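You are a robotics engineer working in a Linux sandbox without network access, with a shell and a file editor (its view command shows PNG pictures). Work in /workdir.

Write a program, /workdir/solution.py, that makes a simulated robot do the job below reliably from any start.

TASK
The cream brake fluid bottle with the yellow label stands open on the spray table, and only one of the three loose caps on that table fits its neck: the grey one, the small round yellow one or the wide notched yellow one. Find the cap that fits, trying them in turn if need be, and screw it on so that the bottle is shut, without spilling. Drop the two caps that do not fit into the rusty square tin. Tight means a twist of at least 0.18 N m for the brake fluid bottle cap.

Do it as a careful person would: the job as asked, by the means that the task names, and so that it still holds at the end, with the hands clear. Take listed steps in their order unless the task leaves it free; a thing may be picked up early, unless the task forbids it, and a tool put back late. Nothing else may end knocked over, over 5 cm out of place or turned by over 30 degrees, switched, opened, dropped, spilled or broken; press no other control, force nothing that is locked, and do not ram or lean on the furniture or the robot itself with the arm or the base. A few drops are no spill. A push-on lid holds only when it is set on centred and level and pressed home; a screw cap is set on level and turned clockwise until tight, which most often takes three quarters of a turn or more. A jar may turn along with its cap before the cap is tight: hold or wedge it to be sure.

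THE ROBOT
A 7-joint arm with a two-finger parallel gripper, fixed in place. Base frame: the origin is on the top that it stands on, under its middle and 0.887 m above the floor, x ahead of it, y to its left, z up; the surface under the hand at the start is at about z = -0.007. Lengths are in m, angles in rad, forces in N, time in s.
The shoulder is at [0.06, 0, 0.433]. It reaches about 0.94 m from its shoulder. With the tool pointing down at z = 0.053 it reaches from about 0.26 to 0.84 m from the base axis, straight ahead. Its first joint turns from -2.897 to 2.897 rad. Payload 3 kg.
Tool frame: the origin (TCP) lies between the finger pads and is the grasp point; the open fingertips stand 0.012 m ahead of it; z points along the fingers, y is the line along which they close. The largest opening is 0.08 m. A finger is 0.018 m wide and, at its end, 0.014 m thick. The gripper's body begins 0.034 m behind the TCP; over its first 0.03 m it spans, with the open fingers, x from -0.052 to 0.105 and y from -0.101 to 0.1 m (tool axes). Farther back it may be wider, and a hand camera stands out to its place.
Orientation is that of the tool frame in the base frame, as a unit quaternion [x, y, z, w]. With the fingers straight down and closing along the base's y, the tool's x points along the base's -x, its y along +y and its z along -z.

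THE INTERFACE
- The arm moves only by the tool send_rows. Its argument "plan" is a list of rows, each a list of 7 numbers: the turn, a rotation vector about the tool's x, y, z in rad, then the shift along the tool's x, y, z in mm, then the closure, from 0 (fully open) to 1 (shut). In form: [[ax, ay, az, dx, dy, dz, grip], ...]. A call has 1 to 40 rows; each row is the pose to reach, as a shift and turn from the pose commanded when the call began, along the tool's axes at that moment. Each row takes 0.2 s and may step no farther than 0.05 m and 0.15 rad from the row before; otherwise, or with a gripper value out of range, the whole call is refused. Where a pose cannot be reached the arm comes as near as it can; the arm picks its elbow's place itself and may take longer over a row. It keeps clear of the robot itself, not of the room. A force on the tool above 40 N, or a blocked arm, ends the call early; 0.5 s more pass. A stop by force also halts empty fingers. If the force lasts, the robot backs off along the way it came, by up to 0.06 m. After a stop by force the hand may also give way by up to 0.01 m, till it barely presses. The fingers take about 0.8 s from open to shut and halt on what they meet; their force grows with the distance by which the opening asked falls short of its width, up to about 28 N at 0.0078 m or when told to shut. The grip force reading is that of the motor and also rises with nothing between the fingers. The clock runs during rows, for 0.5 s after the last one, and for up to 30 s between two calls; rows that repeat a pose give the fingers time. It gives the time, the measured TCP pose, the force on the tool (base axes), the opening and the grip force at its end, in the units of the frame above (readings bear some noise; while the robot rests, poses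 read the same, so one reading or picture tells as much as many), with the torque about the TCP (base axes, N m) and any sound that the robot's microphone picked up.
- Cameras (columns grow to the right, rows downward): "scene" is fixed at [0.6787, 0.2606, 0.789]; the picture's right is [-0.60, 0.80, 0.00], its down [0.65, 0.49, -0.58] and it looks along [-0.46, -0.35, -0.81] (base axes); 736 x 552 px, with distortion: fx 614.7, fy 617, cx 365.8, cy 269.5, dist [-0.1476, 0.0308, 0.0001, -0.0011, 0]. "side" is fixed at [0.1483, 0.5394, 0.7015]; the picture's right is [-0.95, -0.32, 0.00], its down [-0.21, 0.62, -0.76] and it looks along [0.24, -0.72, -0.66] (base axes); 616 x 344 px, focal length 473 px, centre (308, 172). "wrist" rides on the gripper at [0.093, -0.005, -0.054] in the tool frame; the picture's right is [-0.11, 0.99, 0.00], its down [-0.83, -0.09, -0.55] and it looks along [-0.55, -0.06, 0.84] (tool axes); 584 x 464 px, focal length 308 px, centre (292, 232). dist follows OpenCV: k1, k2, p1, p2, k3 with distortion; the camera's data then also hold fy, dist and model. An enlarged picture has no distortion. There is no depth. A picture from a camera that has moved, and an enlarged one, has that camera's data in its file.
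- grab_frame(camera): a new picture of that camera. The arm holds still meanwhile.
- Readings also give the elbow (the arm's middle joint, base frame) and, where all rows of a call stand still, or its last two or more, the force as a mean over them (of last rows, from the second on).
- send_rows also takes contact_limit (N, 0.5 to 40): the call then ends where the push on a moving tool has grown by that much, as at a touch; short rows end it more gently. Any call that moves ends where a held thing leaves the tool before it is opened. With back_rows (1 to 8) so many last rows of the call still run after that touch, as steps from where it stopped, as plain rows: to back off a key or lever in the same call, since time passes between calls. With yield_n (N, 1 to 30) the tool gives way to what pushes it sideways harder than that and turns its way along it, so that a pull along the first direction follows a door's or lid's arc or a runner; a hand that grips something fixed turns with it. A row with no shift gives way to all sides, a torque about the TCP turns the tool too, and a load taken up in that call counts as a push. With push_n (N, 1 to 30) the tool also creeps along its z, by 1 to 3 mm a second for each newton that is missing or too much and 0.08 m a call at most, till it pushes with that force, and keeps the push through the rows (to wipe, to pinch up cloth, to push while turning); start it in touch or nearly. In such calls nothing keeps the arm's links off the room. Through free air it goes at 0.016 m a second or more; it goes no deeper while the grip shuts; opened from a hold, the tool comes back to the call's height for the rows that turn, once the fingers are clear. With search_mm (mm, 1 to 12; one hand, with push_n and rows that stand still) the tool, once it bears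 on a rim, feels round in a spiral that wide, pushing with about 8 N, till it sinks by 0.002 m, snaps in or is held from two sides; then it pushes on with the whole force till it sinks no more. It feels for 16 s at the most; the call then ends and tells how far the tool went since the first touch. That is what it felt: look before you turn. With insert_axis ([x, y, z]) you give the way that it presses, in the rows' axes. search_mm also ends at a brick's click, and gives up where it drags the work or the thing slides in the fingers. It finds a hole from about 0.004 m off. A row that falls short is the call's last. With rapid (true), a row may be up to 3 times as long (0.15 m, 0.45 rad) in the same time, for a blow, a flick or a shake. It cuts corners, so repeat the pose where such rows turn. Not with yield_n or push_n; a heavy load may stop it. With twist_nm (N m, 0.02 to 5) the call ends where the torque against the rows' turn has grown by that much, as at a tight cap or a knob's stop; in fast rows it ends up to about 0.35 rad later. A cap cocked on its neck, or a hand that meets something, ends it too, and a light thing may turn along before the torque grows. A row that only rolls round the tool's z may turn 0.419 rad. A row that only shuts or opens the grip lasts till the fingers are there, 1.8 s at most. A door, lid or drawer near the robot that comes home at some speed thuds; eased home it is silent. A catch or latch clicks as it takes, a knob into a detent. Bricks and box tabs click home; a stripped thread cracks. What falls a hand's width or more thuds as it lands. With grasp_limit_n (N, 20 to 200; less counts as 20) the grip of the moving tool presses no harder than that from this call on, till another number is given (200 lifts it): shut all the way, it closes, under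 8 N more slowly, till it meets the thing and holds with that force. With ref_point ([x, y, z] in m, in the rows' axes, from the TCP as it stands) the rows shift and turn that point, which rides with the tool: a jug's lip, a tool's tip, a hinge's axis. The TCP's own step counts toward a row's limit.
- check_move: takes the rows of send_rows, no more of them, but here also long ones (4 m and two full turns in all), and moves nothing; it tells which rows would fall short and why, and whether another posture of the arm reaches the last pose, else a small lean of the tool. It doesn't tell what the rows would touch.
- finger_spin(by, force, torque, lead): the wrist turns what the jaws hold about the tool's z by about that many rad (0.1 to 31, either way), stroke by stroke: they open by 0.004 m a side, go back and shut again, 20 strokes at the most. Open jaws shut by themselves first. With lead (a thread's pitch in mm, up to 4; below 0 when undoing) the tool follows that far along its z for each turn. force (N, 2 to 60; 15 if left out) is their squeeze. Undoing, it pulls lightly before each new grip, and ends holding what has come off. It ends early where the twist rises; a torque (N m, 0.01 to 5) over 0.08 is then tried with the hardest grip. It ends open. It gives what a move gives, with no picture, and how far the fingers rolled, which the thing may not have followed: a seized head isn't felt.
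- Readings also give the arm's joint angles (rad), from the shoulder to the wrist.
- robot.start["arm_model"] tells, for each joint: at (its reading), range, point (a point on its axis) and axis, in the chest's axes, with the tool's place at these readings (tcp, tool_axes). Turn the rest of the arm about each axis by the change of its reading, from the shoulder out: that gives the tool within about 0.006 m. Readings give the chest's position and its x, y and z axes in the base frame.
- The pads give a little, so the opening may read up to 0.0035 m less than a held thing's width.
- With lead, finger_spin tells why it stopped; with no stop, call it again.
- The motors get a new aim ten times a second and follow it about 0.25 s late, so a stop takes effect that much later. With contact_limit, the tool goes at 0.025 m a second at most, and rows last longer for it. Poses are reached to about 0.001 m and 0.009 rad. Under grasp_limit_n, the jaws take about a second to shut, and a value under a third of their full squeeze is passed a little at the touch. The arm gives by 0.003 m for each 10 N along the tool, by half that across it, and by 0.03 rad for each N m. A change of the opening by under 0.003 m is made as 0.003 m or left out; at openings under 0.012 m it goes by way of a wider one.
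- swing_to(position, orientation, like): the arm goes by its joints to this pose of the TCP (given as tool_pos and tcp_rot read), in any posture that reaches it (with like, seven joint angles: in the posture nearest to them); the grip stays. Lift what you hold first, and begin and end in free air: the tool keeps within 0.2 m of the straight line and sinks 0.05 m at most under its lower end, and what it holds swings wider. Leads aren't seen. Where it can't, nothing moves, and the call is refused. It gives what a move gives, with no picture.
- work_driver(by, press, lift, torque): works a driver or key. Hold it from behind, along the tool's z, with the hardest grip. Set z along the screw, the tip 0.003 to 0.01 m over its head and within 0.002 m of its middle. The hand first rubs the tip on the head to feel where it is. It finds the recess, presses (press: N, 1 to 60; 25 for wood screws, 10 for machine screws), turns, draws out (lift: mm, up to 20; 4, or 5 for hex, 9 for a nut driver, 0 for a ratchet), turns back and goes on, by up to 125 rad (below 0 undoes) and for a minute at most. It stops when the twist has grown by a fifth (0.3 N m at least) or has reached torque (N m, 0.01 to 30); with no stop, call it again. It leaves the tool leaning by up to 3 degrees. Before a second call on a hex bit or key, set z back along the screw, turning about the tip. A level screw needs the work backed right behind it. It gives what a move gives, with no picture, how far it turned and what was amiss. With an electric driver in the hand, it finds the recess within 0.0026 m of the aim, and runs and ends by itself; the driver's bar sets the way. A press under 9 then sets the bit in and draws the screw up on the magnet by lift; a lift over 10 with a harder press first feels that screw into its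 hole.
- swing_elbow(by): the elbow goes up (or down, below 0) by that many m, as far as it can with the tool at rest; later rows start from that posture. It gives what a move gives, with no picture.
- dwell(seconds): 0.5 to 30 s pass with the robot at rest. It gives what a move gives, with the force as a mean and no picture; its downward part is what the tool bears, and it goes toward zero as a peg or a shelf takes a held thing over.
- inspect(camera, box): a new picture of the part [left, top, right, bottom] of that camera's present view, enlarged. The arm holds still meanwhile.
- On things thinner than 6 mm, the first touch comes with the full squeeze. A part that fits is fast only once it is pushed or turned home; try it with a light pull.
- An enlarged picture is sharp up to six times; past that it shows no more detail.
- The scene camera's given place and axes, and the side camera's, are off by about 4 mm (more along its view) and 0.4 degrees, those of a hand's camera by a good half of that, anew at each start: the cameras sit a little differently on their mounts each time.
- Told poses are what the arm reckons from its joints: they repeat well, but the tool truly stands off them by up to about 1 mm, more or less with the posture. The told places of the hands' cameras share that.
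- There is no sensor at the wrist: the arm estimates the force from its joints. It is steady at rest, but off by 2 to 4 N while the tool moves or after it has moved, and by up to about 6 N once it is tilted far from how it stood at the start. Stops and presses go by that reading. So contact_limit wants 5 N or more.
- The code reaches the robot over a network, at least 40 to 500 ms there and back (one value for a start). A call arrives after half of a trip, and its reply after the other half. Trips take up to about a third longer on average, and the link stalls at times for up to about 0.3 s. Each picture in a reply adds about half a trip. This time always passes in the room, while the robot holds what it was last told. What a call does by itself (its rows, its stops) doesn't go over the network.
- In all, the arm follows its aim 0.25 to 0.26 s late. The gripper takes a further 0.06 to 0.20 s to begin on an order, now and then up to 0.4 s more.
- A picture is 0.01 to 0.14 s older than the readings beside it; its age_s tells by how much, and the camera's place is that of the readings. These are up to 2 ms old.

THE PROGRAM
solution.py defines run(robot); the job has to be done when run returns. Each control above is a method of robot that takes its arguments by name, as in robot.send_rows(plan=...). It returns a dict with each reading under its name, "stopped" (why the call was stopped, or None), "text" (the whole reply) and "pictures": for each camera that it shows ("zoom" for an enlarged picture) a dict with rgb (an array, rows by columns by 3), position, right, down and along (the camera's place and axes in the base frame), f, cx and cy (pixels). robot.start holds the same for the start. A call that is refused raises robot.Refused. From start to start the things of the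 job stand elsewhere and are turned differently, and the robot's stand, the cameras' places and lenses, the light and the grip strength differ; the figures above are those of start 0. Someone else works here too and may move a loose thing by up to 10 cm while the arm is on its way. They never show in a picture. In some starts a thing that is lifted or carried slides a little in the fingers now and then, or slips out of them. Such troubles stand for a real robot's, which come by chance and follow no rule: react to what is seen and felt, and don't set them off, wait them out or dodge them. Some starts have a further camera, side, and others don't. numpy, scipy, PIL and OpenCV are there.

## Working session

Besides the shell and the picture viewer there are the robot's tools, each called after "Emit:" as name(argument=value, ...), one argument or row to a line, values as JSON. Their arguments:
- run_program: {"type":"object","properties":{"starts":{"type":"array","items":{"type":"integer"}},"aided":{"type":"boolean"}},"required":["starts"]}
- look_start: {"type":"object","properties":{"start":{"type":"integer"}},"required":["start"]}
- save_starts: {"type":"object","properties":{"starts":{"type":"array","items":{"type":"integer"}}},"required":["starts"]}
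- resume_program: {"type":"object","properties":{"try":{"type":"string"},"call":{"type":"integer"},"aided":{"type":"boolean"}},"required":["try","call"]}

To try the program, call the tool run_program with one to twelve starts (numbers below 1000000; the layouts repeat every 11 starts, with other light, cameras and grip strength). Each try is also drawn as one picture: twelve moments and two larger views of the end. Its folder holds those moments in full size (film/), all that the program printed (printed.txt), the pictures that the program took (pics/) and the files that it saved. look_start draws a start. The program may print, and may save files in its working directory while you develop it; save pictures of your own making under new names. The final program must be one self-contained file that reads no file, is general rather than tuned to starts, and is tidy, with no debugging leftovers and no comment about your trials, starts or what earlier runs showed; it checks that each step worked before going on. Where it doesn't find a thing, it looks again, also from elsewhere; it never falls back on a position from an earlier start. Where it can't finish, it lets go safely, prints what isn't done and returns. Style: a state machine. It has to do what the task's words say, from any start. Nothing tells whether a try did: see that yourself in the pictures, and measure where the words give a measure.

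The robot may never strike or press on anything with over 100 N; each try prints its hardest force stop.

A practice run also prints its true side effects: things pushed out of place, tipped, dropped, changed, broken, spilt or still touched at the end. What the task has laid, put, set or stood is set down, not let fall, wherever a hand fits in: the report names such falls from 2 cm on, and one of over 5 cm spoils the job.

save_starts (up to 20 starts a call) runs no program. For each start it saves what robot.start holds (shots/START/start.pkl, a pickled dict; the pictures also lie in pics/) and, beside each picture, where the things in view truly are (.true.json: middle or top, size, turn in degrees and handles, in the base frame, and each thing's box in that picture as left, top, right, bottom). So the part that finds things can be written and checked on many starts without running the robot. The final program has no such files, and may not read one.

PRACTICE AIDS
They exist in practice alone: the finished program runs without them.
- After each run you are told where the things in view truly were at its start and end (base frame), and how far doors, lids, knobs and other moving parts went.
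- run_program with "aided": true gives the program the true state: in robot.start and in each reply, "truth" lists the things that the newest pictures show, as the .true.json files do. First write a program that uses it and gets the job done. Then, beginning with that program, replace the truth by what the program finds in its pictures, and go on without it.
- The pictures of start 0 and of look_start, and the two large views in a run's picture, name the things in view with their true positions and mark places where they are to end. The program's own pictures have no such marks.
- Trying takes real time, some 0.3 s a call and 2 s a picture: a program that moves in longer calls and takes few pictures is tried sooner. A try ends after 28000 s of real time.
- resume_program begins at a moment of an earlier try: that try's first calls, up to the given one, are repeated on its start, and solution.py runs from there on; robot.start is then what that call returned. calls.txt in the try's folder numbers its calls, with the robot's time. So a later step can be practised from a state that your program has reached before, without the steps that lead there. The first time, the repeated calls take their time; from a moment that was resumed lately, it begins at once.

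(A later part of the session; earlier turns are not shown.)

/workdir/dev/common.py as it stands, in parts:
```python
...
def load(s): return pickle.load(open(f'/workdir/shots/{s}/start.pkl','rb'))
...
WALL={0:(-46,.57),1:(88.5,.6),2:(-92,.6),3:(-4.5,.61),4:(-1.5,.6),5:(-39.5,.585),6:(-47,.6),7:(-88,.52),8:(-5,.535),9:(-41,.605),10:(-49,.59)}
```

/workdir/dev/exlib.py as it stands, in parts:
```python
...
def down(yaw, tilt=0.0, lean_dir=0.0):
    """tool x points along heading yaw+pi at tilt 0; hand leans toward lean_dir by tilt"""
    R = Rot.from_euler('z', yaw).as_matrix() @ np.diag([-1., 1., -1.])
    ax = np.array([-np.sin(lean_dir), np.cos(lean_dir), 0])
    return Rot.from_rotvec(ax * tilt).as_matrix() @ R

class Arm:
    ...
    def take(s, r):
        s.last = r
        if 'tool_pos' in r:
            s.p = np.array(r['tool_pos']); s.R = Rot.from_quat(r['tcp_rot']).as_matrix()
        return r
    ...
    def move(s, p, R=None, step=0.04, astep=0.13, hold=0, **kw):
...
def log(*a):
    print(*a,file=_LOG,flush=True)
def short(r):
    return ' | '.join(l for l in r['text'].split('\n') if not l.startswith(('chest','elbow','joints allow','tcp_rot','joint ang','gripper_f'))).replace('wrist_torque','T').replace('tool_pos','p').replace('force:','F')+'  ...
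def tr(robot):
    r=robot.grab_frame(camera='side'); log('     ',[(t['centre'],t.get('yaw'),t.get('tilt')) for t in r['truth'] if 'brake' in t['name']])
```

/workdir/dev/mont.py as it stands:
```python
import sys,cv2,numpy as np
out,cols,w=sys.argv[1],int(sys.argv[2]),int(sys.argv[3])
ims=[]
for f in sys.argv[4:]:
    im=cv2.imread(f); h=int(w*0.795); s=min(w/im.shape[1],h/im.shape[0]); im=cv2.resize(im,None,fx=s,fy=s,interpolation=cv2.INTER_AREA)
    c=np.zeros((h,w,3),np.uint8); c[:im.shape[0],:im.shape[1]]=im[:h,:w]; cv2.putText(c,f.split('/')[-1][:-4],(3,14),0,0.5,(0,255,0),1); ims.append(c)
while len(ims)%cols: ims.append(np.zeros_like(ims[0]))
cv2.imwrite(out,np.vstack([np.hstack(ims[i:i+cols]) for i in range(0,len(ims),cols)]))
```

View /workdir/dev/o.png

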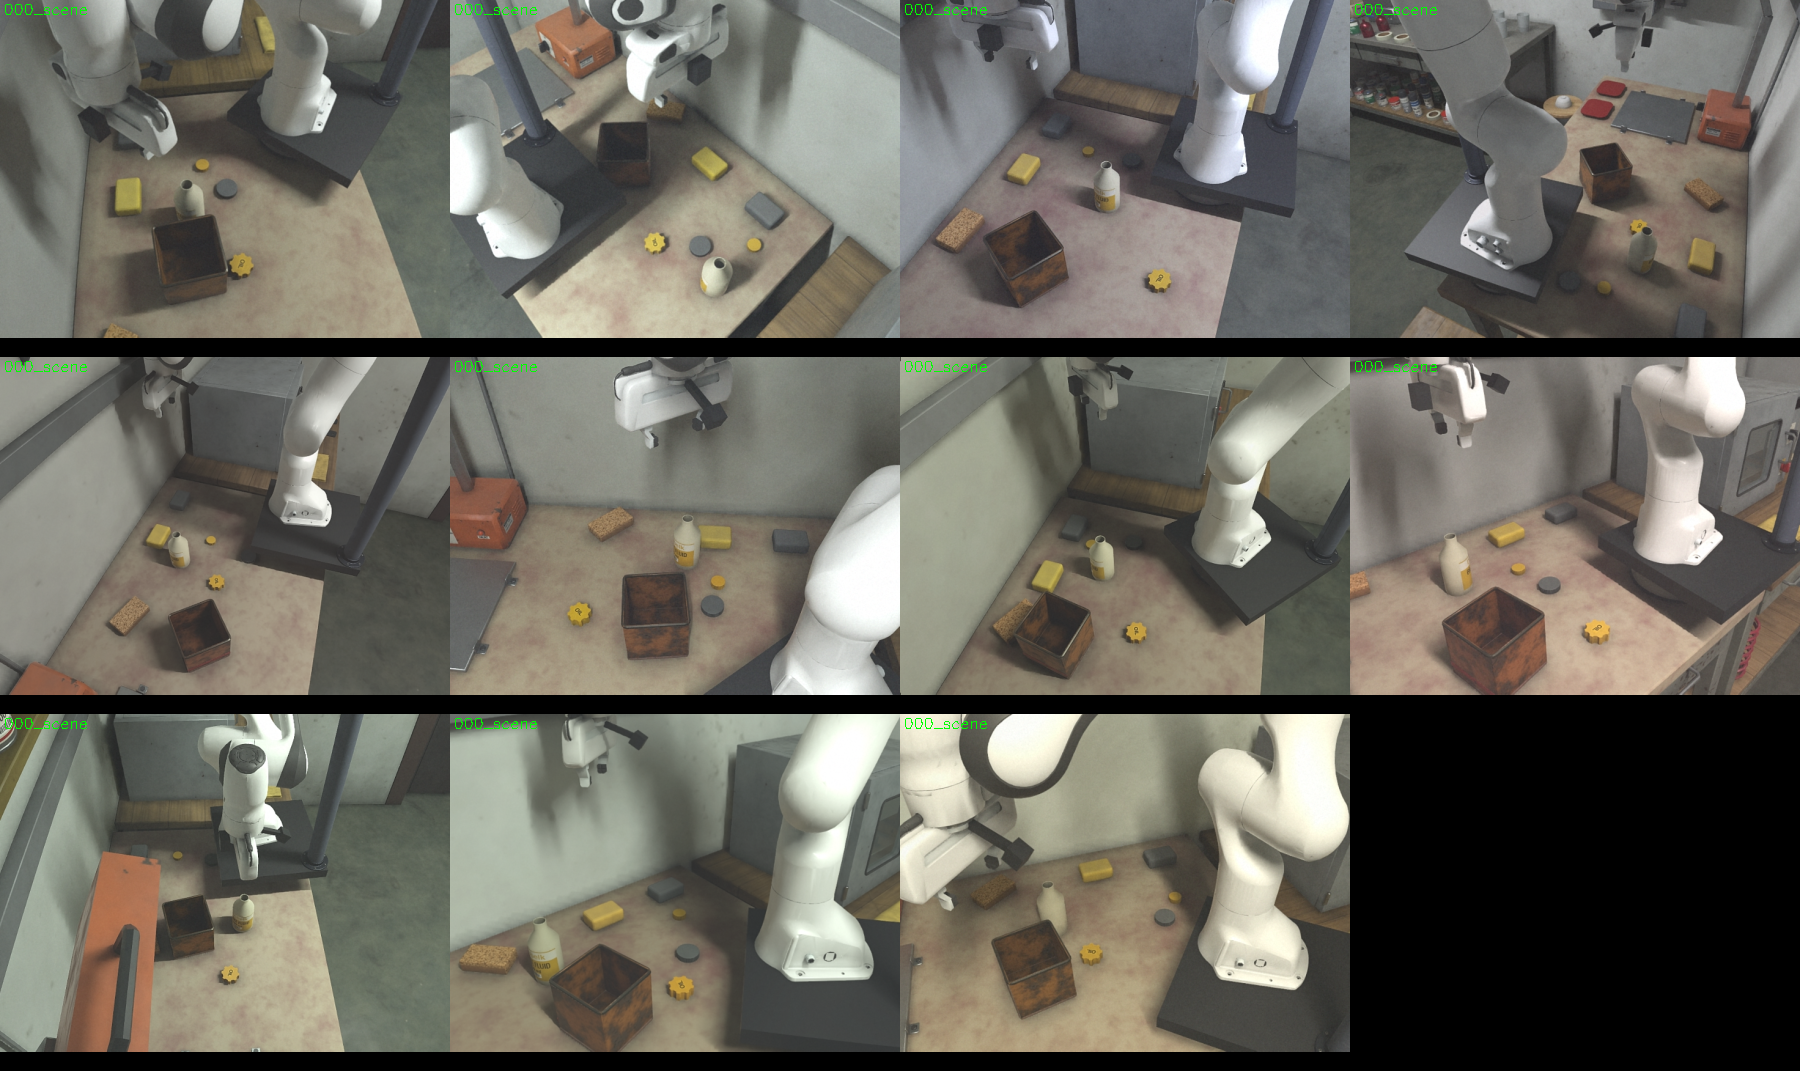

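```bash
cd /workdir && cat runs/014_start7/solution.py | tail -40; cat runs/014_start7/printed.txt | tail -20; head -c 2500 runs/014_start7/log.txt; echo; cat runs/004_start7/solution.py | tail -50; head -c 5000 runs/004_start7/printed.txt
```

```text
        R = s.R if R is None else R
        p=np.array(p,float)
        rv = Rot.from_matrix(s.R.T @ R).as_rotvec(); d = s.R.T @ (p - s.p) * 1000
        n = int(max(1, np.ceil(np.linalg.norm(d) / 1000 / step), np.ceil(np.linalg.norm(rv) / astep)))
        n=min(n,40-hold)
        rows = [[*map(float,rv * k / n), *map(float,d * k / n), s.grip] for k in range(1, n + 1)]
        rows += [rows[-1]]*hold
        return s.take(s.robot.send_rows(plan=rows, **kw))
    def jaws(s, g, **kw):
        s.grip = float(g)
        return s.take(s.robot.send_rows(plan=[[0,0,0,0,0,0,s.grip]], **kw))
    def check(s, p, R):
        return s.robot.check_move(plan=[s.row(p, R, s.grip)])
    def pic(s, cam='wrist'):
        r = s.robot.grab_frame(camera=cam); return r['pictures'][cam]
    def roll(s, ang, step=0.4, **kw):
        n=int(np.ceil(abs(ang)/step))
        return s.take(s.robot.send_rows(plan=[[0,0,ang*i/n,0,0,0,s.grip] for i in range(1,n+1)], **kw))
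_LOG=open('log.txt','w')
def log(*a):
    print(*a,file=_LOG,flush=True)
def short(r):
    return ' | '.join(l for l in r['text'].split('\n') if not l.startswith(('chest','elbow','joints allow','tcp_rot','joint ang','gripper_f'))).replace('wrist_torque','T').replace('tool_pos','p').replace('force:','F')+' q7 %.3f'%r.get('joint angles',[0])[-1]
def tr(robot):
    r=robot.grab_frame(camera='side'); log('     ',[(t['centre'],t.get('yaw'),t.get('tilt')) for t in r['truth'] if 'brake' in t['name']])

def run(robot):
    a = Arm(robot); a.grip=1.0
    b=np.array([0.4483,-0.2853,0.140]); R=down(0.6)
    def go(p,R=R):
        a.move(p,R); a.move(p,R)
    for off in (7,5,4,3,2,1):
        q=b+[off/1000,0,0]
        go(q+[0,0,0.022])
        log(off,short(a.move(q,R,step=0.001,contact_limit=6))[:130]); tr(robot)
        r=a.take(robot.send_rows(plan=[[0,0,0,0,0,0,1]]*5,push_n=8)); log('   push',short(r)); tr(robot)
        if a.p[2]<0.151: break
        if off==3:
            r=a.take(robot.send_rows(plan=[[0,0,0,0,0,0,1]]*5,push_n=8,search_mm=6)); log('   search',short(r)); tr(robot); break
        a.move(a.p+[0,0,0.01],step=0.003); tr(robot)
7 clock: 19.3 | p: [0.4555, -0.2855, 0.1552] | F [0.0, 0.4, -0.3] | T: [0.08, -0.16, 0.0] | opening: 0.0326 | stopped in row 10: the
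      [([0.448, -0.285, 0.068], -83.0, 0), ([0.455, -0.286, 0.147], -43.0, 0)]
   push clock: 21.0 | p: [0.4563, -0.2861, 0.1553] | F [-1.5, 1.5, 7.4] | mean F [-1.31, 1.59, 7.58] | T: [0.06, 0.06, -0.02] | opening: 0.0326 q7 -1.442
      [([0.448, -0.285, 0.068], -83.0, 0), ([0.456, -0.286, 0.147], -43.0, 0)]
      [([0.448, -0.285, 0.068], -83.0, 0), ([0.455, -0.286, 0.154], -43.0, 0)]
5 clock: 26.6 | p: [0.4533, -0.2855, 0.1551] | F [-0.4, 0.3, 0.1] | T: [0.03, -0.11, 0.13] | opening: 0.0326 | stopped in row 10: th
      [([0.448, -0.285, 0.068], -83.0, 0), ([0.453, -0.286, 0.147], -44.0, 0)]
   push clock: 28.3 | p: [0.4534, -0.2856, 0.1551] | F [-0.5, 0.0, 7.3] | mean F [-0.75, 0.46, 7.17] | T: [0.17, -0.02, 0.16] | opening: 0.0326 q7 -1.442
      [([0.448, -0.285, 0.068], -83.0, 0), ([0.453, -0.286, 0.147], -44.0, 0)]
      [([0.448, -0.285, 0.068], -83.0, 0), ([0.452, -0.285, 0.153], -44.0, 0)]
4 clock: 33.8 | p: [0.4529, -0.2852, 0.1551] | F [-1.1, 1.6, -0.1] | T: [-0.05, -0.16, 0.0] | opening: 0.0326 | stopped in row 9: th
      [([0.448, -0.285, 0.068], -83.0, 0), ([0.453, -0.285, 0.147], -43.0, 1)]
   push clock: 35.5 | p: [0.4534, -0.2855, 0.1551] | F [-1.7, 2.1, 5.9] | mean F [-1.99, 2.2, 7.64] | T: [0.01, -0.14, -0.02] | opening: 0.0326 q7 -1.443
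      [([0.448, -0.285, 0.068], -83.0, 0), ([0.453, -0.286, 0.147], -43.0, 1)]
      [([0.448, -0.285, 0.068], -83.0, 0), ([0.453, -0.286, 0.154], -43.0, 1)]
3 clock: 41.5 | p: [0.4516, -0.2857, 0.1553] | F [0.4, 0.6, -0.3] | T: [-0.03, -0.09, 0.2] | opening: 0.0326 | stopped in row 12: th
      [([0.448, -0.285, 0.068], -83.0, 0), ([0.451, -0.286, 0.147], -43.0, 0)]
   push clock: 43.1 | p: [0.4518, -0.2857, 0.1553] | F [0.5, 0.5, 6.1] | mean F [-0.03, 0.77, 7.1] | T: [0.05, -0.04, 0.17] | opening: 0.0326 q7 -1.452
      [([0.448, -0.285, 0.068], -83.0, 0), ([0.451, -0.286, 0.147], -43.0, 0)]
   search clock: 60.0 | p: [0.4561, -0.282, 0.1559] | F [-2.8, -0.4, 8.0] | mean F [-0.2, 0.96, 7.72] | T: [-0.02, 0.09, 0.1] | opening: 0.0326 | the tool went since the first touch: [0.0044, 0.0036, 0.0009] q7 -1.415
      [([0.451, -0.284, 0.069], -83.0, 2), ([0.456, -0.282, 0.148], -44.0, 1)]

        s.robot = robot; s.take(robot.start); s.grip = 0.0; s.log=[]
    def take(s, r):
        s.last = r
        if 'tool_pos' in r:
            s.p = np.array(r['tool_pos']); s.R = Rot.from_quat(r['tcp_rot']).as_matrix()
        return r
    def row(s, p, R, g):
        return [*map(float,Rot.from_matrix(s.R.T @ R).as_rotvec()), *map(float,1000 * s.R.T @ (np.array(p) - s.p)), float(g)]
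    def move(s, p, R=None, step=0.04, astep=0.13, hold=0, **kw):
        R = s.R if R is None else R
        p=np.array(p,float)
        rv = Rot.from_matrix(s.R.T @ R).as_rotvec(); d = s.R.T @ (p - s.p) * 1000
        n = int(max(1, np.ceil(np.linalg.norm(d) / 1000 / step), np.ceil(np.linalg.norm(rv) / astep)))
        n=min(n,40-hold)
        rows = [[*map(float,rv * k / n), *map(float,d * k / n), s.grip] for k in range(1, n + 1)]
        rows += [rows[-1]]*hold
        return s.take(s.robot.send_rows(plan=rows, **kw))
    def jaws(s, g, **kw):
        s.grip = float(g)
        return s.take(s.robot.send_rows(plan=[[0,0,0,0,0,0,s.grip]], **kw))
    def check(s, p, R):
        return s.robot.check_move(plan=[s.row(p, R, s.grip)])
    def pic(s, cam='wrist'):
        r = s.robot.grab_frame(camera=cam); return r['pictures'][cam]

def short(r):
    return ' | '.join(l for l in r['text'].split('\n') if not l.startswith(('chest','elbow','joints allow')))
def run(robot):
    a = Arm(robot)
    T={t['name']:t for t in robot.start['truth']}
    c=np.array(T['brake fluid bottle cap']['centre']); b=np.array(T['brake fluid bottle']['centre']); z0,zt=T['brake fluid bottle']['foot_top_z']
    Y=0.6
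    a.jaws(0.3)
    print(short(a.move([0.4,-0.25,0.25], down(Y))))
    print(short(a.move([c[0],c[1],0.1], down(Y)))); a.pic()
    print(short(a.move([c[0],c[1],0.03], down(Y)))); a.pic()
    print('touch',short(a.move([c[0],c[1],0.0], down(Y),step=0.002,contact_limit=6)))
    print(short(a.move([c[0],c[1],z0+0.015], down(Y))))
    print(short(a.jaws(1))); a.pic()
    print(short(a.move([c[0],c[1],0.2], down(Y)))); a.pic()
    print(short(a.move([b[0],b[1],0.2], down(Y)))); a.pic()
    print(short(a.move([b[0],b[1],zt+0.025], down(Y)))); a.pic()
    print(short(a.move([b[0],b[1],zt+0.025], down(Y))))
    print('seat',short(a.move([b[0],b[1],zt], down(Y),step=0.001,contact_limit=6))); a.pic()
    r=a.take(robot.send_rows(plan=[[0,0,0,0,0,0,1]]*5,push_n=8)); print('push',short(r))
    for k in range(8):
        r=a.take(robot.send_rows(plan=[[0,0,0.1*i,0,0,0,1] for i in range(1,6)],push_n=8,twist_nm=0.3)); print('turn',short(r))
        r=robot.grab_frame(camera='wrist'); print([(t['name'],t['centre'],t.get('yaw'),t.get('tilt')) for t in r['truth'] if 'brake' in t['name']])
    a.jaws(0.3)
    a.move(a.p+[0,0,0.1]); a.pic()
clock: 3.0 | tool_pos: [0.3987, -0.2504, 0.25] | tcp_rot: [-0.297, 0.955, -0.001, -0.001] | force: [1.4, 0.1, -0.1] | wrist_torque: [0.09, -0.02, 0.11] | opening: 0.056 | gripper_force: 0.0 | joint angles: [-0.236, -0.031, -0.403, 2.658, -0.033, 0.511, -1.213]
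clock: 4.5 | tool_pos: [0.3023, -0.253, 0.0996] | tcp_rot: [-0.296, 0.955, 0.001, 0.003] | force: [-0.5, -0.7, -0.1] | wrist_torque: [0.14, -0.3, 0.05] | opening: 0.056 | gripper_force: 0.2 | joint angles: [-0.735, 0.398, 0.051, 2.768, 0.532, -0.028, -1.82]
clock: 5.8 | tool_pos: [0.3004, -0.2537, 0.03] | tcp_rot: [-0.293, 0.956, 0.001, -0.002] | force: [-1.6, 0.3, -0.4] | wrist_torque: [0.05, -0.27, 0.1] | opening: 0.056 | gripper_force: 0.1 | joint angles: [-0.864, 0.677, 0.15, 2.655, 0.489, -0.204, -1.822]
touch clock: 9.3 | tool_pos: [0.3013, -0.2541, 0.0074] | tcp_rot: [-0.293, 0.956, 0.001, -0.001] | force: [0.0, 1.3, 1.1] | wrist_torque: [-0.08, -0.17, 0.07] | opening: 0.056 | gripper_force: 0.0 | joint angles: [-0.883, 0.763, 0.157, 2.611, 0.463, -0.248, -1.815] | stopped in row 14: the force on the tool changed by as much as was asked; the commanded pose now lies on the row's line, as far along as the tool got
clock: 10.1 | tool_pos: [0.3011, -0.2541, 0.0102] | tcp_rot: [-0.297, 0.955, -0.003, 0.001] | force: [-1.2, 0.2, -0.2] | wrist_torque: [0.15, -0.34, 0.06] | opening: 0.056 | gripper_force: 0.1 | joint angles: [-0.892, 0.757, 0.164, 2.62, 0.456, -0.26, -1.819]
clock: 11.8 | tool_pos: [0.3012, -0.2542, 0.0102] | tcp_rot: [-0.297, 0.955, -0.003, 0.001] | force: [-1.4, 0.2, -0.4] | mean force: [-1.43, 0.16, -0.32] | wrist_torque: [0.15, -0.35, 0.07] | opening: 0.0326 | gripper_force: 41.2 | joint angles: [-0.892, 0.757, 0.162, 2.62, 0.456, -0.26, -1.819]
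clock: 13.6 | tool_pos: [0.3008, -0.2538, 0.2001] | tcp_rot: [-0.297, 0.955, 0.0, -0.001] | force: [0.4, 0.8, 0.0] | wrist_torque: [0.0, -0.17, -0.07] | opening: 0.0326 | gripper_force: 40.4 | joint angles: [-0.323, -0.035, -0.504, 2.882, -0.063, 0.291, -1.372]
clock: 15.0 | tool_pos: [0.4485, -0.285, 0.1995] | tcp_rot: [-0.297, 0.955, 0.001, -0.001] | force: [-1.0, 0.5, -0.3] | wrist_torque: [-0.03, -0.25, 0.03] | opening: 0.0326 | gripper_force: 41.2 | joint angles: [-0.25, 0.264, -0.354, 2.452, 0.208, 0.452, -1.384]
clock: 15.9 | tool_pos: [0.4478, -0.2857, 0.1654] | tcp_rot: [-0.292, 0.956, 0.001, 0.0] | force: [0.1, 0.9, -0.2] | wrist_torque: [-0.02, -0.12, 0.07] | opening: 0.0326 | gripper_force: 40.7 | joint angles: [-0.291, 0.358, -0.3, 2.44, 0.286, 0.375, -1.435]
clock: 16.8 | tool_pos: [0.4479, -0.2846, 0.1649] | tcp_rot: [-0.297, 0.955, -0.002, 0.002] | force: [-0.1, 0.8, 0.1] | wrist_torque: [0.06, 0.01, 0.08] | opening: 0.0326 | gripper_force: 40.4 | joint angles: [-0.293, 0.356, -0.295, 2.445, 0.288, 0.361, -1.443]
seat clock: 21.2 | tool_pos: [0.4479, -0.2854, 0.1486] | tcp_rot: [-0.297, 0.955, 0.001, -0.001] | force: [-0.7, 0.9, 2.0] | wrist_torque: [0.04, 0.0, 0.19] | opening: 0.0326 | gripper_force: 40.6 | joint angles: [-0.318, 0.405, -0.267, 2.428, 0.314, 0.34, -1.464] | stopped in row 19: the force on the tool changed by as much as was asked; the commanded pose now lies on the row's line, as far along as the tool got
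push clock: 22.9 | tool_pos: [0.4483, -0.2857, 0.1487] | tcp_rot: [-0.297, 0.955, 0.002, -0.001] | force: [-1.4, 1.9, 6.7] | mean force: [-1.6, 1.8, 7.17] | wrist_torque: [0.07, 0.12, 0.19] | opening: 0.0326 | gripper_force: 40.6 | joint angles: [-0.318, 0.405, -0.267, 2.424, 0.314, 0.344, -1.464]
turn clock: 24.5 | tool_pos: [0.4493, -0.2856, 0.1479] | tcp_rot: [-0.051, 0.999, -0.002, 0.002] | force: [1.2, -1.6, 8.3] | wrist_torque: [0.13, 0.07, 0.0] | opening: 0.0326 | gripper_force: 39.9 | joint angles: [-0.216, 0.422, -0.349, 2.421, 0.422, 0.344, -1.038]
[('brake fluid bottle', [0.449, -0.286, 0.068], -89.0, 0), ('brake fluid bottle cap', [0.449, -0.286, 0.14], -72.0, 0)]
turn clock: 26.5 | tool_pos: [0.449, -0.2856, 0.1476] | tcp_rot: [0.196, 0.981, -0.002, 0.0] | force: [0.3, 1.7, 8.8] | wrist_torque: [-0.27, -0.06, -0.05] | opening: 0.0326 | gripper_force: 40.9 | joint angles: [-0.113, 0.443, -0.44, 2.41, 0.518, 0.37, -0.611]
[('brake fluid bottle', [0.449, -0.286, 0.068], -90.0, 0), ('brake fluid bottle cap', [0.449, -0.286, 0.14], -100.0, 0)]
turn clock: 29.0 | tool_pos: [0.449, -0.2858, 0.1475] | tcp_rot: [0.434, 0.901, -0.001, 0.002] | force: [0.2, 1.3, 8.0] | wrist_torque: [-0.17, 0.09, 0.21] | opening: 0.0326 | gripper_force: 40.1 | joint angles: [-0.021, 0.468, -0.52, 2.4, 0.621, 0.393, -0.178]
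[('brake fluid bottle', [0.449, -0.286, 0.068], -91.0, 0), ('brake fluid bottle cap', [0.449, -0.286, 0.139], -129.0, 0)]
turn clock: 30.6 | tool_pos: [0.4486, -0.2861, 0.1473] | tcp_rot: [0.642, 0.767, -0.001, 0.001] | force: [1.1, -0.9, 7.2] | wrist_torque: [0.09, 0.0, 0.0] | opening: 0.0326 | gripper_force: 40.8 | joint angles: [0.07, 0.499, -0.602, 2.389, 0.712, 0.422, 0.253]
[('brake fluid bottle', [0.449, -0.286, 0.068], -93.0, 0), ('brake fluid b
```

```bash
cd /workdir/dev && python3 -c "
from common import *
for s in range(11):
    r=load(s); print(s, np.round(r['tool_pos'],3), np.round(r['tcp_rot'],2), np.round(r['joint angles'],2), 'bearing %.0f'%np.degrees(np.arctan2(r['tool_pos'][1],r['tool_pos'][0]-0.06)), WALL[s], {k:(v['rgb'].shape[:2],round(v['f'])) for k,v in r['pictures'].items()})
r=load(0); print(r.keys()); print(r['pictures']['wrist'].keys())
"; cd ..;  python3 dev/mont.py dev/o.png 4 450 $(for s in 0 1 2 3 4 5 6 7 8 9 10; do ls shots/$s/pics/*wrist.png; done)
```

```text
0 [ 0.474 -0.087  0.348] [ 0.  1.  0. -0.] [ 0.08 -0.27 -0.29  2.58 -0.1   0.82 -0.13] bearing -12 (-46, 0.57) {'scene': ((552, 736), 615), 'wrist': ((464, 584), 308), 'side': ((344, 616), 473)}
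1 [0.204 0.339 0.419] [0. 1. 0. 0.] [ 1.15 -0.55  0.02  2.64  0.01  1.05  1.16] bearing 67 (88.5, 0.6) {'scene': ((552, 736), 635), 'wrist': ((464, 584), 330), 'side': ((344, 616), 473)}
2 [ 0.257 -0.391  0.437] [-0.  1.  0.  0.] [-1.1  -0.34 -0.    2.41  0.    1.06 -1.1 ] bearing -63 (-92, 0.6) {'scene': ((552, 736), 673), 'wrist': ((464, 584), 285), 'side': ((344, 616), 473)}
3 [0.204 0.42  0.404] [0. 1. 0. 0.] [ 1.2  -0.28  0.04  2.45  0.01  0.97  1.23] bearing 71 (-4.5, 0.61) {'scene': ((552, 736), 526), 'wrist': ((464, 584), 310), 'side': ((344, 616), 473)}
4 [0.485 0.012 0.426] [0. 1. 0. 0.] [ 0.   -0.36  0.02  2.47  0.01  1.03  0.02] bearing 2 (-1.5, 0.6) {'scene': ((552, 736), 502), 'wrist': ((464, 584), 312), 'side': ((344, 616), 473)}
5 [0.418 0.034 0.421] [0. 1. 0. 0.] [ 0.35 -0.6  -0.24  2.66 -0.15  1.07  0.22] bearing 5 (-39.5, 0.585) {'scene': ((552, 736), 667), 'wrist': ((464, 584), 298), 'side': ((344, 616), 473)}
6 [ 0.25  -0.325  0.406] [0. 1. 0. 0.] [-1.02 -0.5  -0.02  2.64 -0.01  1.   -1.03] bearing -60 (-47, 0.6) {'scene': ((552, 736), 579), 'wrist': ((464, 584), 290), 'side': ((344, 616), 473)}
7 [ 0.462 -0.148  0.407] [0. 1. 0. 0.] [-0.21 -0.34 -0.14  2.49 -0.05  0.98 -0.31] bearing -20 (-88, 0.52) {'scene': ((552, 736), 647), 'wrist': ((464, 584), 315), 'side': ((344, 616), 473)}
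8 [0.119 0.372 0.375] [0. 1. 0. 0.] [ 1.37 -0.46  0.04  2.69  0.02  0.91  1.39] bearing 81 (-5, 0.535) {'scene': ((552, 736), 667), 'wrist': ((464, 584), 283), 'side': ((344, 616), 473)}
9 [ 0.473 -0.109  0.393] [-0.  1.  0.  0.] [-0.22 -0.32 -0.04  2.52 -0.01  0.94 -0.25] bearing -15 (-41, 0.605) {'scene': ((552, 736), 680), 'wrist': ((464, 584), 283), 'side': ((344, 616), 473)}
10 [0.409 0.279 0.38 ] [0. 1. 0. 0.] [ 0.98 -0.25 -0.3   2.47 -0.09  0.91  0.74] bearing 39 (-49, 0.59) {'scene': ((552, 736), 652), 'wrist': ((464, 584), 317), 'side': ((344, 616), 442)}
dict_keys(['stopped', 'text', 'clock', 'tool_pos', 'tcp_rot', 'force', 'wrist_torque', 'opening', 'gripper_force', 'joint angles', 'elbow', 'chest position', 'chest axes', 'pictures', 'arm_model'])
dict_keys(['position', 'right', 'down', 'along', 'f', 'cx', 'cy', 'age_s', 'rgb'])
```

View /workdir/dev/o.png

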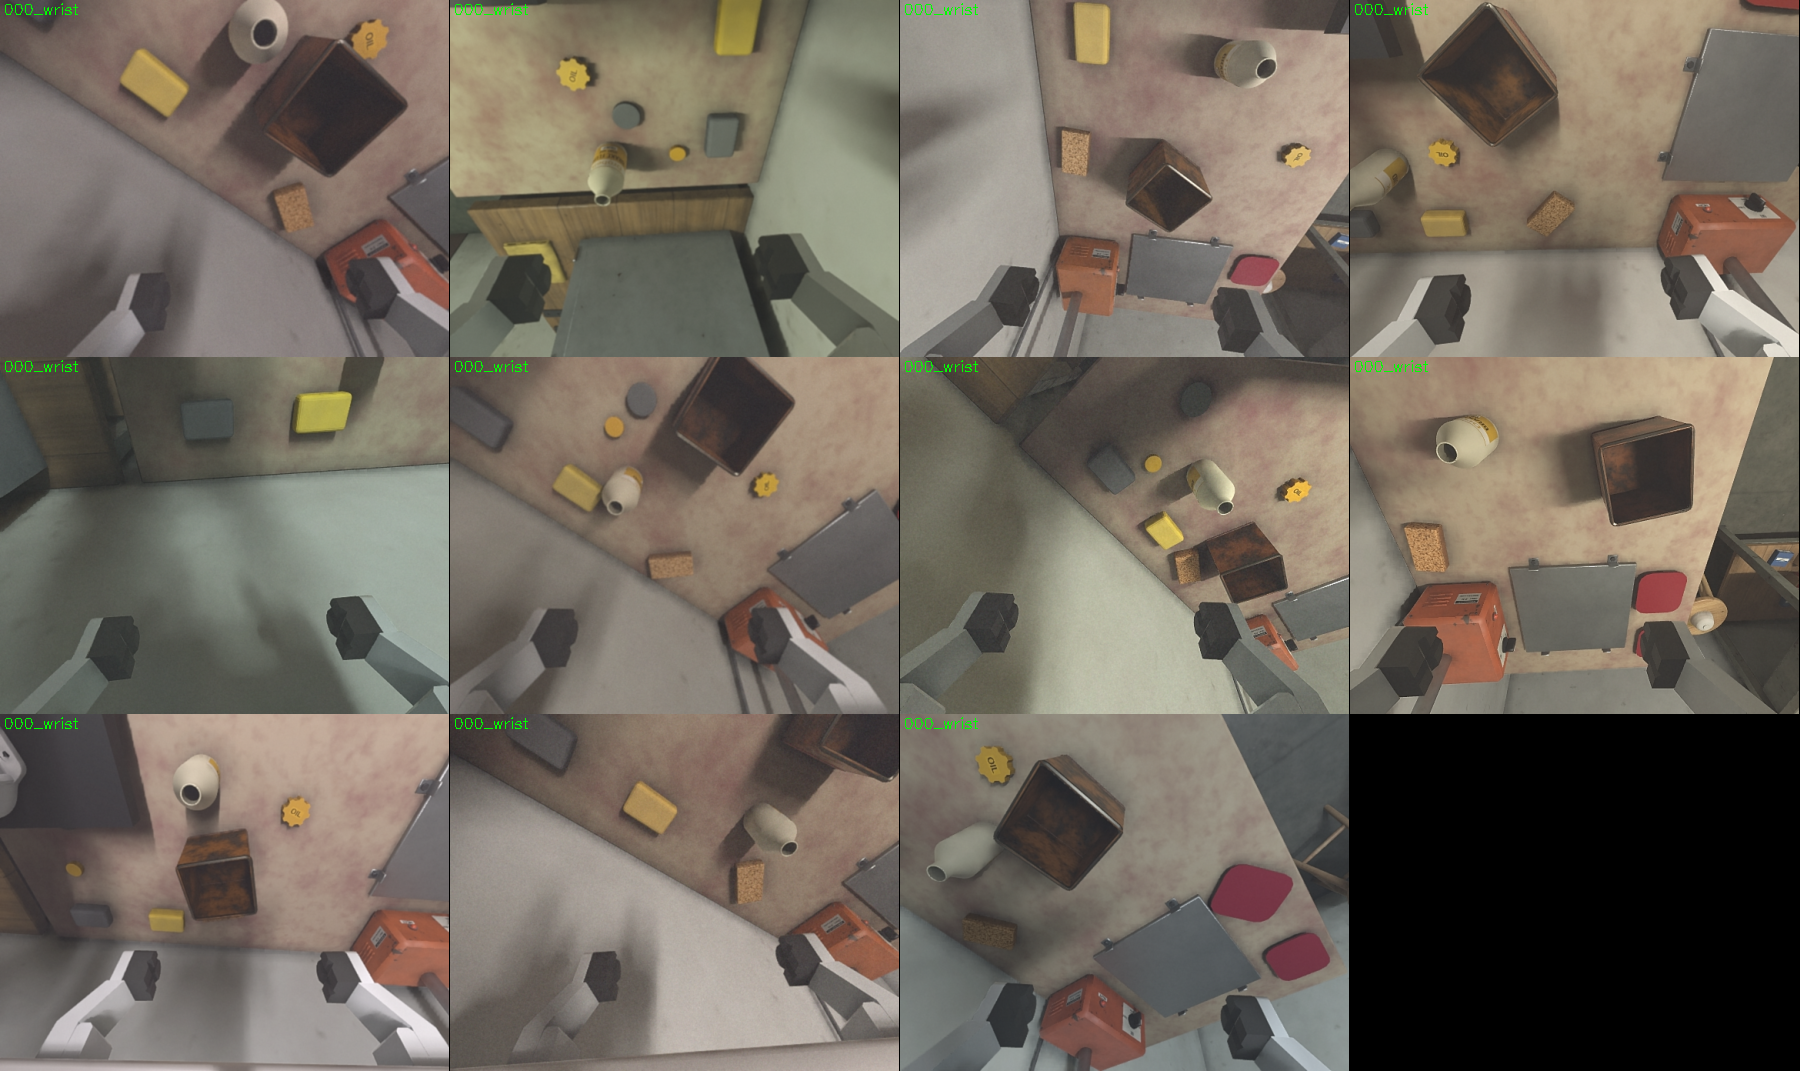

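```bash
cd /workdir && ls runs/004_start7/pics | head -30; cat runs/004_start7/calls.txt | cut -c1-100 | head -16; cat dev/exlib.py > solution.py; cat >> solution.py <<'E'

def run(robot):
    a = Arm(robot); a.grip=1.0
    b=np.array([0.4483,-0.2853,0.140]); R=down(0.6)
    D=np.array([1,0,0.])
    for off in (3,2.6,2.2,1.8,1.4,1,0.5):
        q=b+D*off/1000
        a.move(q+[0,0,0.028],R); a.move(q+[0,0,0.023],R,step=0.002); a.move(q+[0,0,0.019],R,step=0.002)
        log(off,short(a.move(q,R,step=0.001,contact_limit=6))[:130]); tr(robot)
        if a.p[2]<0.151: break
        r=a.take(robot.send_rows(plan=[[0,0,0,0,0,0,1]]*5,push_n=8)); log('   push',short(r), list(r['pictures'])); tr(robot)
        if a.p[2]<0.151: break
        a.move(a.p+[0,0,0.01],step=0.003)
E
```

```text
000_scene.json
000_scene.png
000_side.json
000_side.png
000_wrist.json
000_wrist.png
004_wrist.json
004_wrist.png
007_wrist.json
007_wrist.png
012_wrist.json
012_wrist.png
014_wrist.json
014_wrist.png
016_wrist.json
016_wrist.png
018_wrist.json
018_wrist.png
022_wrist.json
022_wrist.png
026_wrist.json
026_wrist.png
028_wrist.json
028_wrist.png
031_wrist.json
031_wrist.png
033_wrist.json
033_wrist.png
035_wrist.json
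035_wrist.png
1 1.2 s send_rows
2 3.0 s send_rows
3 4.5 s send_rows
4 4.6 s grab_frame
5 5.8 s send_rows
6 5.8 s grab_frame
7 9.3 s send_rows
8 10.1 s send_rows
9 11.8 s send_rows
10 11.8 s grab_frame
11 13.6 s send_rows
12 13.6 s grab_frame
13 15.0 s send_rows
14 15.1 s grab_frame
15 15.9 s send_rows
16 16.0 s grab_frame
```

Emit:
resume_program(
  try="004_start7",
  call=14,
  aided=true,
)

```text
start 7: the program ran to its end; ended at 62 s after 45 calls; force stops 0; side effects: brake fluid/cap is still touched; picture: runs/015_start7/film.png
truly, at the start (base frame, m): brake fluid bottle middle [0.448, -0.285, 0.068], turned -83.0 degrees; reservoir cap middle [0.277, -0.153, 0.002], turned -41.0 degrees; rusty brush tin middle [0.49, -0.016, 0.058], turned 104.0 degrees; oil filler cap middle [0.294, 0.035, 0.005], turned 7.0 degrees; brake fluid bottle cap middle [0.301, -0.254, 0.002], turned -43.0 degrees
truly, at the end (base frame, m): brake fluid bottle middle [0.449, -0.286, 0.068], turned -82.0 degrees; reservoir cap middle [0.277, -0.153, 0.002], turned -41.0 degrees; rusty brush tin middle [0.49, -0.016, 0.058], turned 104.0 degrees; oil filler cap middle [0.294, 0.035, 0.005], turned 7.0 degrees; brake fluid bottle cap middle [0.449, -0.286, 0.141], turned -44.0 degrees; waxing sponge middle [0.245, -0.406, 0.013]; sanding block middle [0.676, -0.433, 0.01], turned 175.0 degrees; primer foam pad middle [0.045, -0.414, 0.013]
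```

```bash
cd /workdir && dev/ll; sed -i 's/D=np.array(\[1,0,0.\])/D=np.array([-1,0,0.])/' solution.py
```

```text
3  p: [0.452, -0.2857, 0.1552] | F [0.1, -0.2, 1.1] | T: [0.09, 0.05, 0.14] | opening: 0.0326 | stopped in row 8: the f
      [([0.448, -0.285, 0.068], -83.0, 0), ([0.452, -0.286, 0.147], -44.0, 1)]
   push  p: [0.4521, -0.2859, 0.1552] | F [-0.2, -0.2, 7.7] | T: [0.08, 0.08, 0.12] | opening: 0.0326 q7 -1.443 []
      [([0.448, -0.285, 0.068], -83.0, 0), ([0.452, -0.286, 0.147], -44.0, 0)]
2.6  p: [0.4516, -0.2865, 0.1552] | F [-0.6, 1.5, 0.4] | T: [-0.12, -0.17, 0.12] | opening: 0.0326 | stopped in row 9: th
      [([0.448, -0.285, 0.068], -83.0, 0), ([0.451, -0.287, 0.147], -43.0, 0)]
   push  p: [0.4517, -0.2866, 0.1551] | F [-0.8, 1.5, 7.2] | T: [-0.12, -0.13, 0.13] | opening: 0.0326 q7 -1.454 []
      [([0.448, -0.285, 0.068], -83.0, 0), ([0.451, -0.287, 0.147], -43.0, 0)]
2.2  p: [0.4506, -0.286, 0.1551] | F [-0.2, 1.2, 0.9] | T: [0.01, -0.13, 0.14] | opening: 0.0326 | stopped in row 9: the 
      [([0.448, -0.285, 0.068], -83.0, 0), ([0.45, -0.286, 0.147], -43.0, 0)]
   push  p: [0.4507, -0.286, 0.1551] | F [-1.0, 1.0, 9.4] | T: [0.17, -0.16, 0.08] | opening: 0.0326 q7 -1.450 []
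      [([0.448, -0.285, 0.068], -83.0, 0), ([0.45, -0.286, 0.147], -43.0, 0)]
1.8  p: [0.4504, -0.2858, 0.1577] | F [0.7, 0.4, -0.2] | T: [0.08, -0.13, 0.05] | opening: 0.0326 | stopped in row 5: the
      [([0.448, -0.285, 0.068], -83.0, 0), ([0.45, -0.286, 0.147], -44.0, 0)]
   push  p: [0.4504, -0.2859, 0.1575] | F [-0.8, 1.4, 8.0] | T: [0.06, 0.09, 0.14] | opening: 0.0326 q7 -1.438 []
      [([0.448, -0.285, 0.068], -83.0, 0), ([0.45, -0.286, 0.147], -44.0, 0)]
1.4  p: [0.4501, -0.2859, 0.1576] | F [-0.5, 1.9, -0.2] | T: [-0.13, -0.14, 0.1] | opening: 0.0326 | stopped in row 5: th
      [([0.448, -0.285, 0.068], -83.0, 0), ([0.45, -0.286, 0.147], -44.0, 0)]
   push  p: [0.4502, -0.2859, 0.1576] | F [-0.6, 1.4, 7.6] | T: [-0.13, -0.11, 0.07] | opening: 0.0326 q7 -1.440 []
      [([0.448, -0.285, 0.068], -83.0, 0), ([0.45, -0.286, 0.147], -44.0, 0)]
1  p: [0.4491, -0.2858, 0.1508] | F [-0.6, 0.8, -0.5] | T: [0.18, -0.13, 0.03] | opening: 0.0326 | stopped in row 13: t
      [([0.449, -0.286, 0.068], -82.0, 0), ([0.449, -0.286, 0.141], -44.0, 0)]
```

Emit:
resume_program(
  try="004_start7",
  call=14,
  aided=true,
)

```text
start 7: the program ran to its end; ended at 64 s after 45 calls; force stops 0; side effects: brake fluid/cap is still touched; picture: runs/016_start7/film.png
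truly, at the start (base frame, m): brake fluid bottle middle [0.448, -0.285, 0.068], turned -83.0 degrees; reservoir cap middle [0.277, -0.153, 0.002], turned -41.0 degrees; rusty brush tin middle [0.49, -0.016, 0.058], turned 104.0 degrees; oil filler cap middle [0.294, 0.035, 0.005], turned 7.0 degrees; brake fluid bottle cap middle [0.301, -0.254, 0.002], turned -43.0 degrees
truly, at the end (base frame, m): brake fluid bottle middle [0.448, -0.285, 0.068], turned -83.0 degrees; reservoir cap middle [0.277, -0.153, 0.002], turned -41.0 degrees; rusty brush tin middle [0.49, -0.016, 0.058], turned 104.0 degrees; oil filler cap middle [0.294, 0.035, 0.005], turned 7.0 degrees; brake fluid bottle cap middle [0.448, -0.286, 0.141], turned -43.0 degrees; waxing sponge middle [0.245, -0.406, 0.013]; sanding block middle [0.676, -0.433, 0.01], turned 175.0 degrees; primer foam pad middle [0.045, -0.414, 0.013]
```

```bash
cd /workdir && dev/ll
```

```text
3  p: [0.4456, -0.2853, 0.1554] | F [0.1, 1.0, 0.0] | T: [0.06, -0.04, 0.09] | opening: 0.0326 | stopped in row 8: the 
      [([0.448, -0.285, 0.068], -83.0, 0), ([0.445, -0.285, 0.147], -43.0, 0)]
   push  p: [0.4458, -0.2855, 0.1553] | F [-2.4, 2.3, 8.5] | T: [0.09, -0.36, 0.06] | opening: 0.0326 q7 -1.463 []
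      [([0.448, -0.285, 0.068], -83.0, 0), ([0.446, -0.286, 0.147], -43.0, 0)]
2.6  p: [0.4459, -0.2864, 0.1552] | F [-1.6, 1.5, 0.1] | T: [-0.02, -0.29, 0.1] | opening: 0.0326 | stopped in row 8: the
      [([0.448, -0.285, 0.068], -83.0, 0), ([0.446, -0.287, 0.147], -43.0, 0)]
   push  p: [0.446, -0.2863, 0.1551] | F [-2.2, 1.3, 7.3] | T: [0.05, -0.41, 0.04] | opening: 0.0326 q7 -1.464 []
      [([0.448, -0.285, 0.068], -83.0, 0), ([0.446, -0.286, 0.147], -43.0, 0)]
2.2  p: [0.4463, -0.2861, 0.1554] | F [-1.4, 2.1, -0.2] | T: [0.0, -0.26, 0.09] | opening: 0.0326 | stopped in row 8: the
      [([0.448, -0.285, 0.068], -83.0, 0), ([0.446, -0.286, 0.147], -43.0, 0)]
   push  p: [0.4465, -0.286, 0.1553] | F [-1.5, 1.6, 6.6] | T: [0.04, -0.27, -0.02] | opening: 0.0326 q7 -1.457 []
      [([0.448, -0.285, 0.068], -83.0, 0), ([0.446, -0.286, 0.147], -43.0, 0)]
1.8  p: [0.4472, -0.2859, 0.155] | F [-0.5, -0.5, 1.0] | T: [0.21, -0.25, 0.09] | opening: 0.0326 | stopped in row 8: the
      [([0.448, -0.285, 0.068], -83.0, 0), ([0.447, -0.286, 0.147], -43.0, 0)]
   push  p: [0.4471, -0.2857, 0.1549] | F [-2.0, 0.0, 9.4] | T: [0.26, -0.2, 0.14] | opening: 0.0326 q7 -1.456 []
      [([0.448, -0.285, 0.068], -83.0, 0), ([0.447, -0.286, 0.147], -43.0, 1)]
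1.4  p: [0.4471, -0.2854, 0.1552] | F [-0.4, 1.0, 0.7] | T: [-0.06, -0.13, 0.0] | opening: 0.0326 | stopped in row 9: the
      [([0.448, -0.285, 0.068], -83.0, 0), ([0.447, -0.286, 0.147], -43.0, 0)]
   push  p: [0.4471, -0.2854, 0.1551] | F [-1.3, 0.4, 6.6] | T: [0.04, -0.13, -0.01] | opening: 0.0326 q7 -1.452 []
      [([0.448, -0.285, 0.068], -83.0, 0), ([0.447, -0.286, 0.147], -43.0, 1)]
1  p: [0.4479, -0.2856, 0.1487] | F [-0.2, 1.9, -0.1] | T: [-0.12, -0.13, 0.12] | opening: 0.0326 | stopped in row 14: 
      [([0.448, -0.285, 0.068], -83.0, 1), ([0.448, -0.286, 0.141], -43.0, 1)]
```

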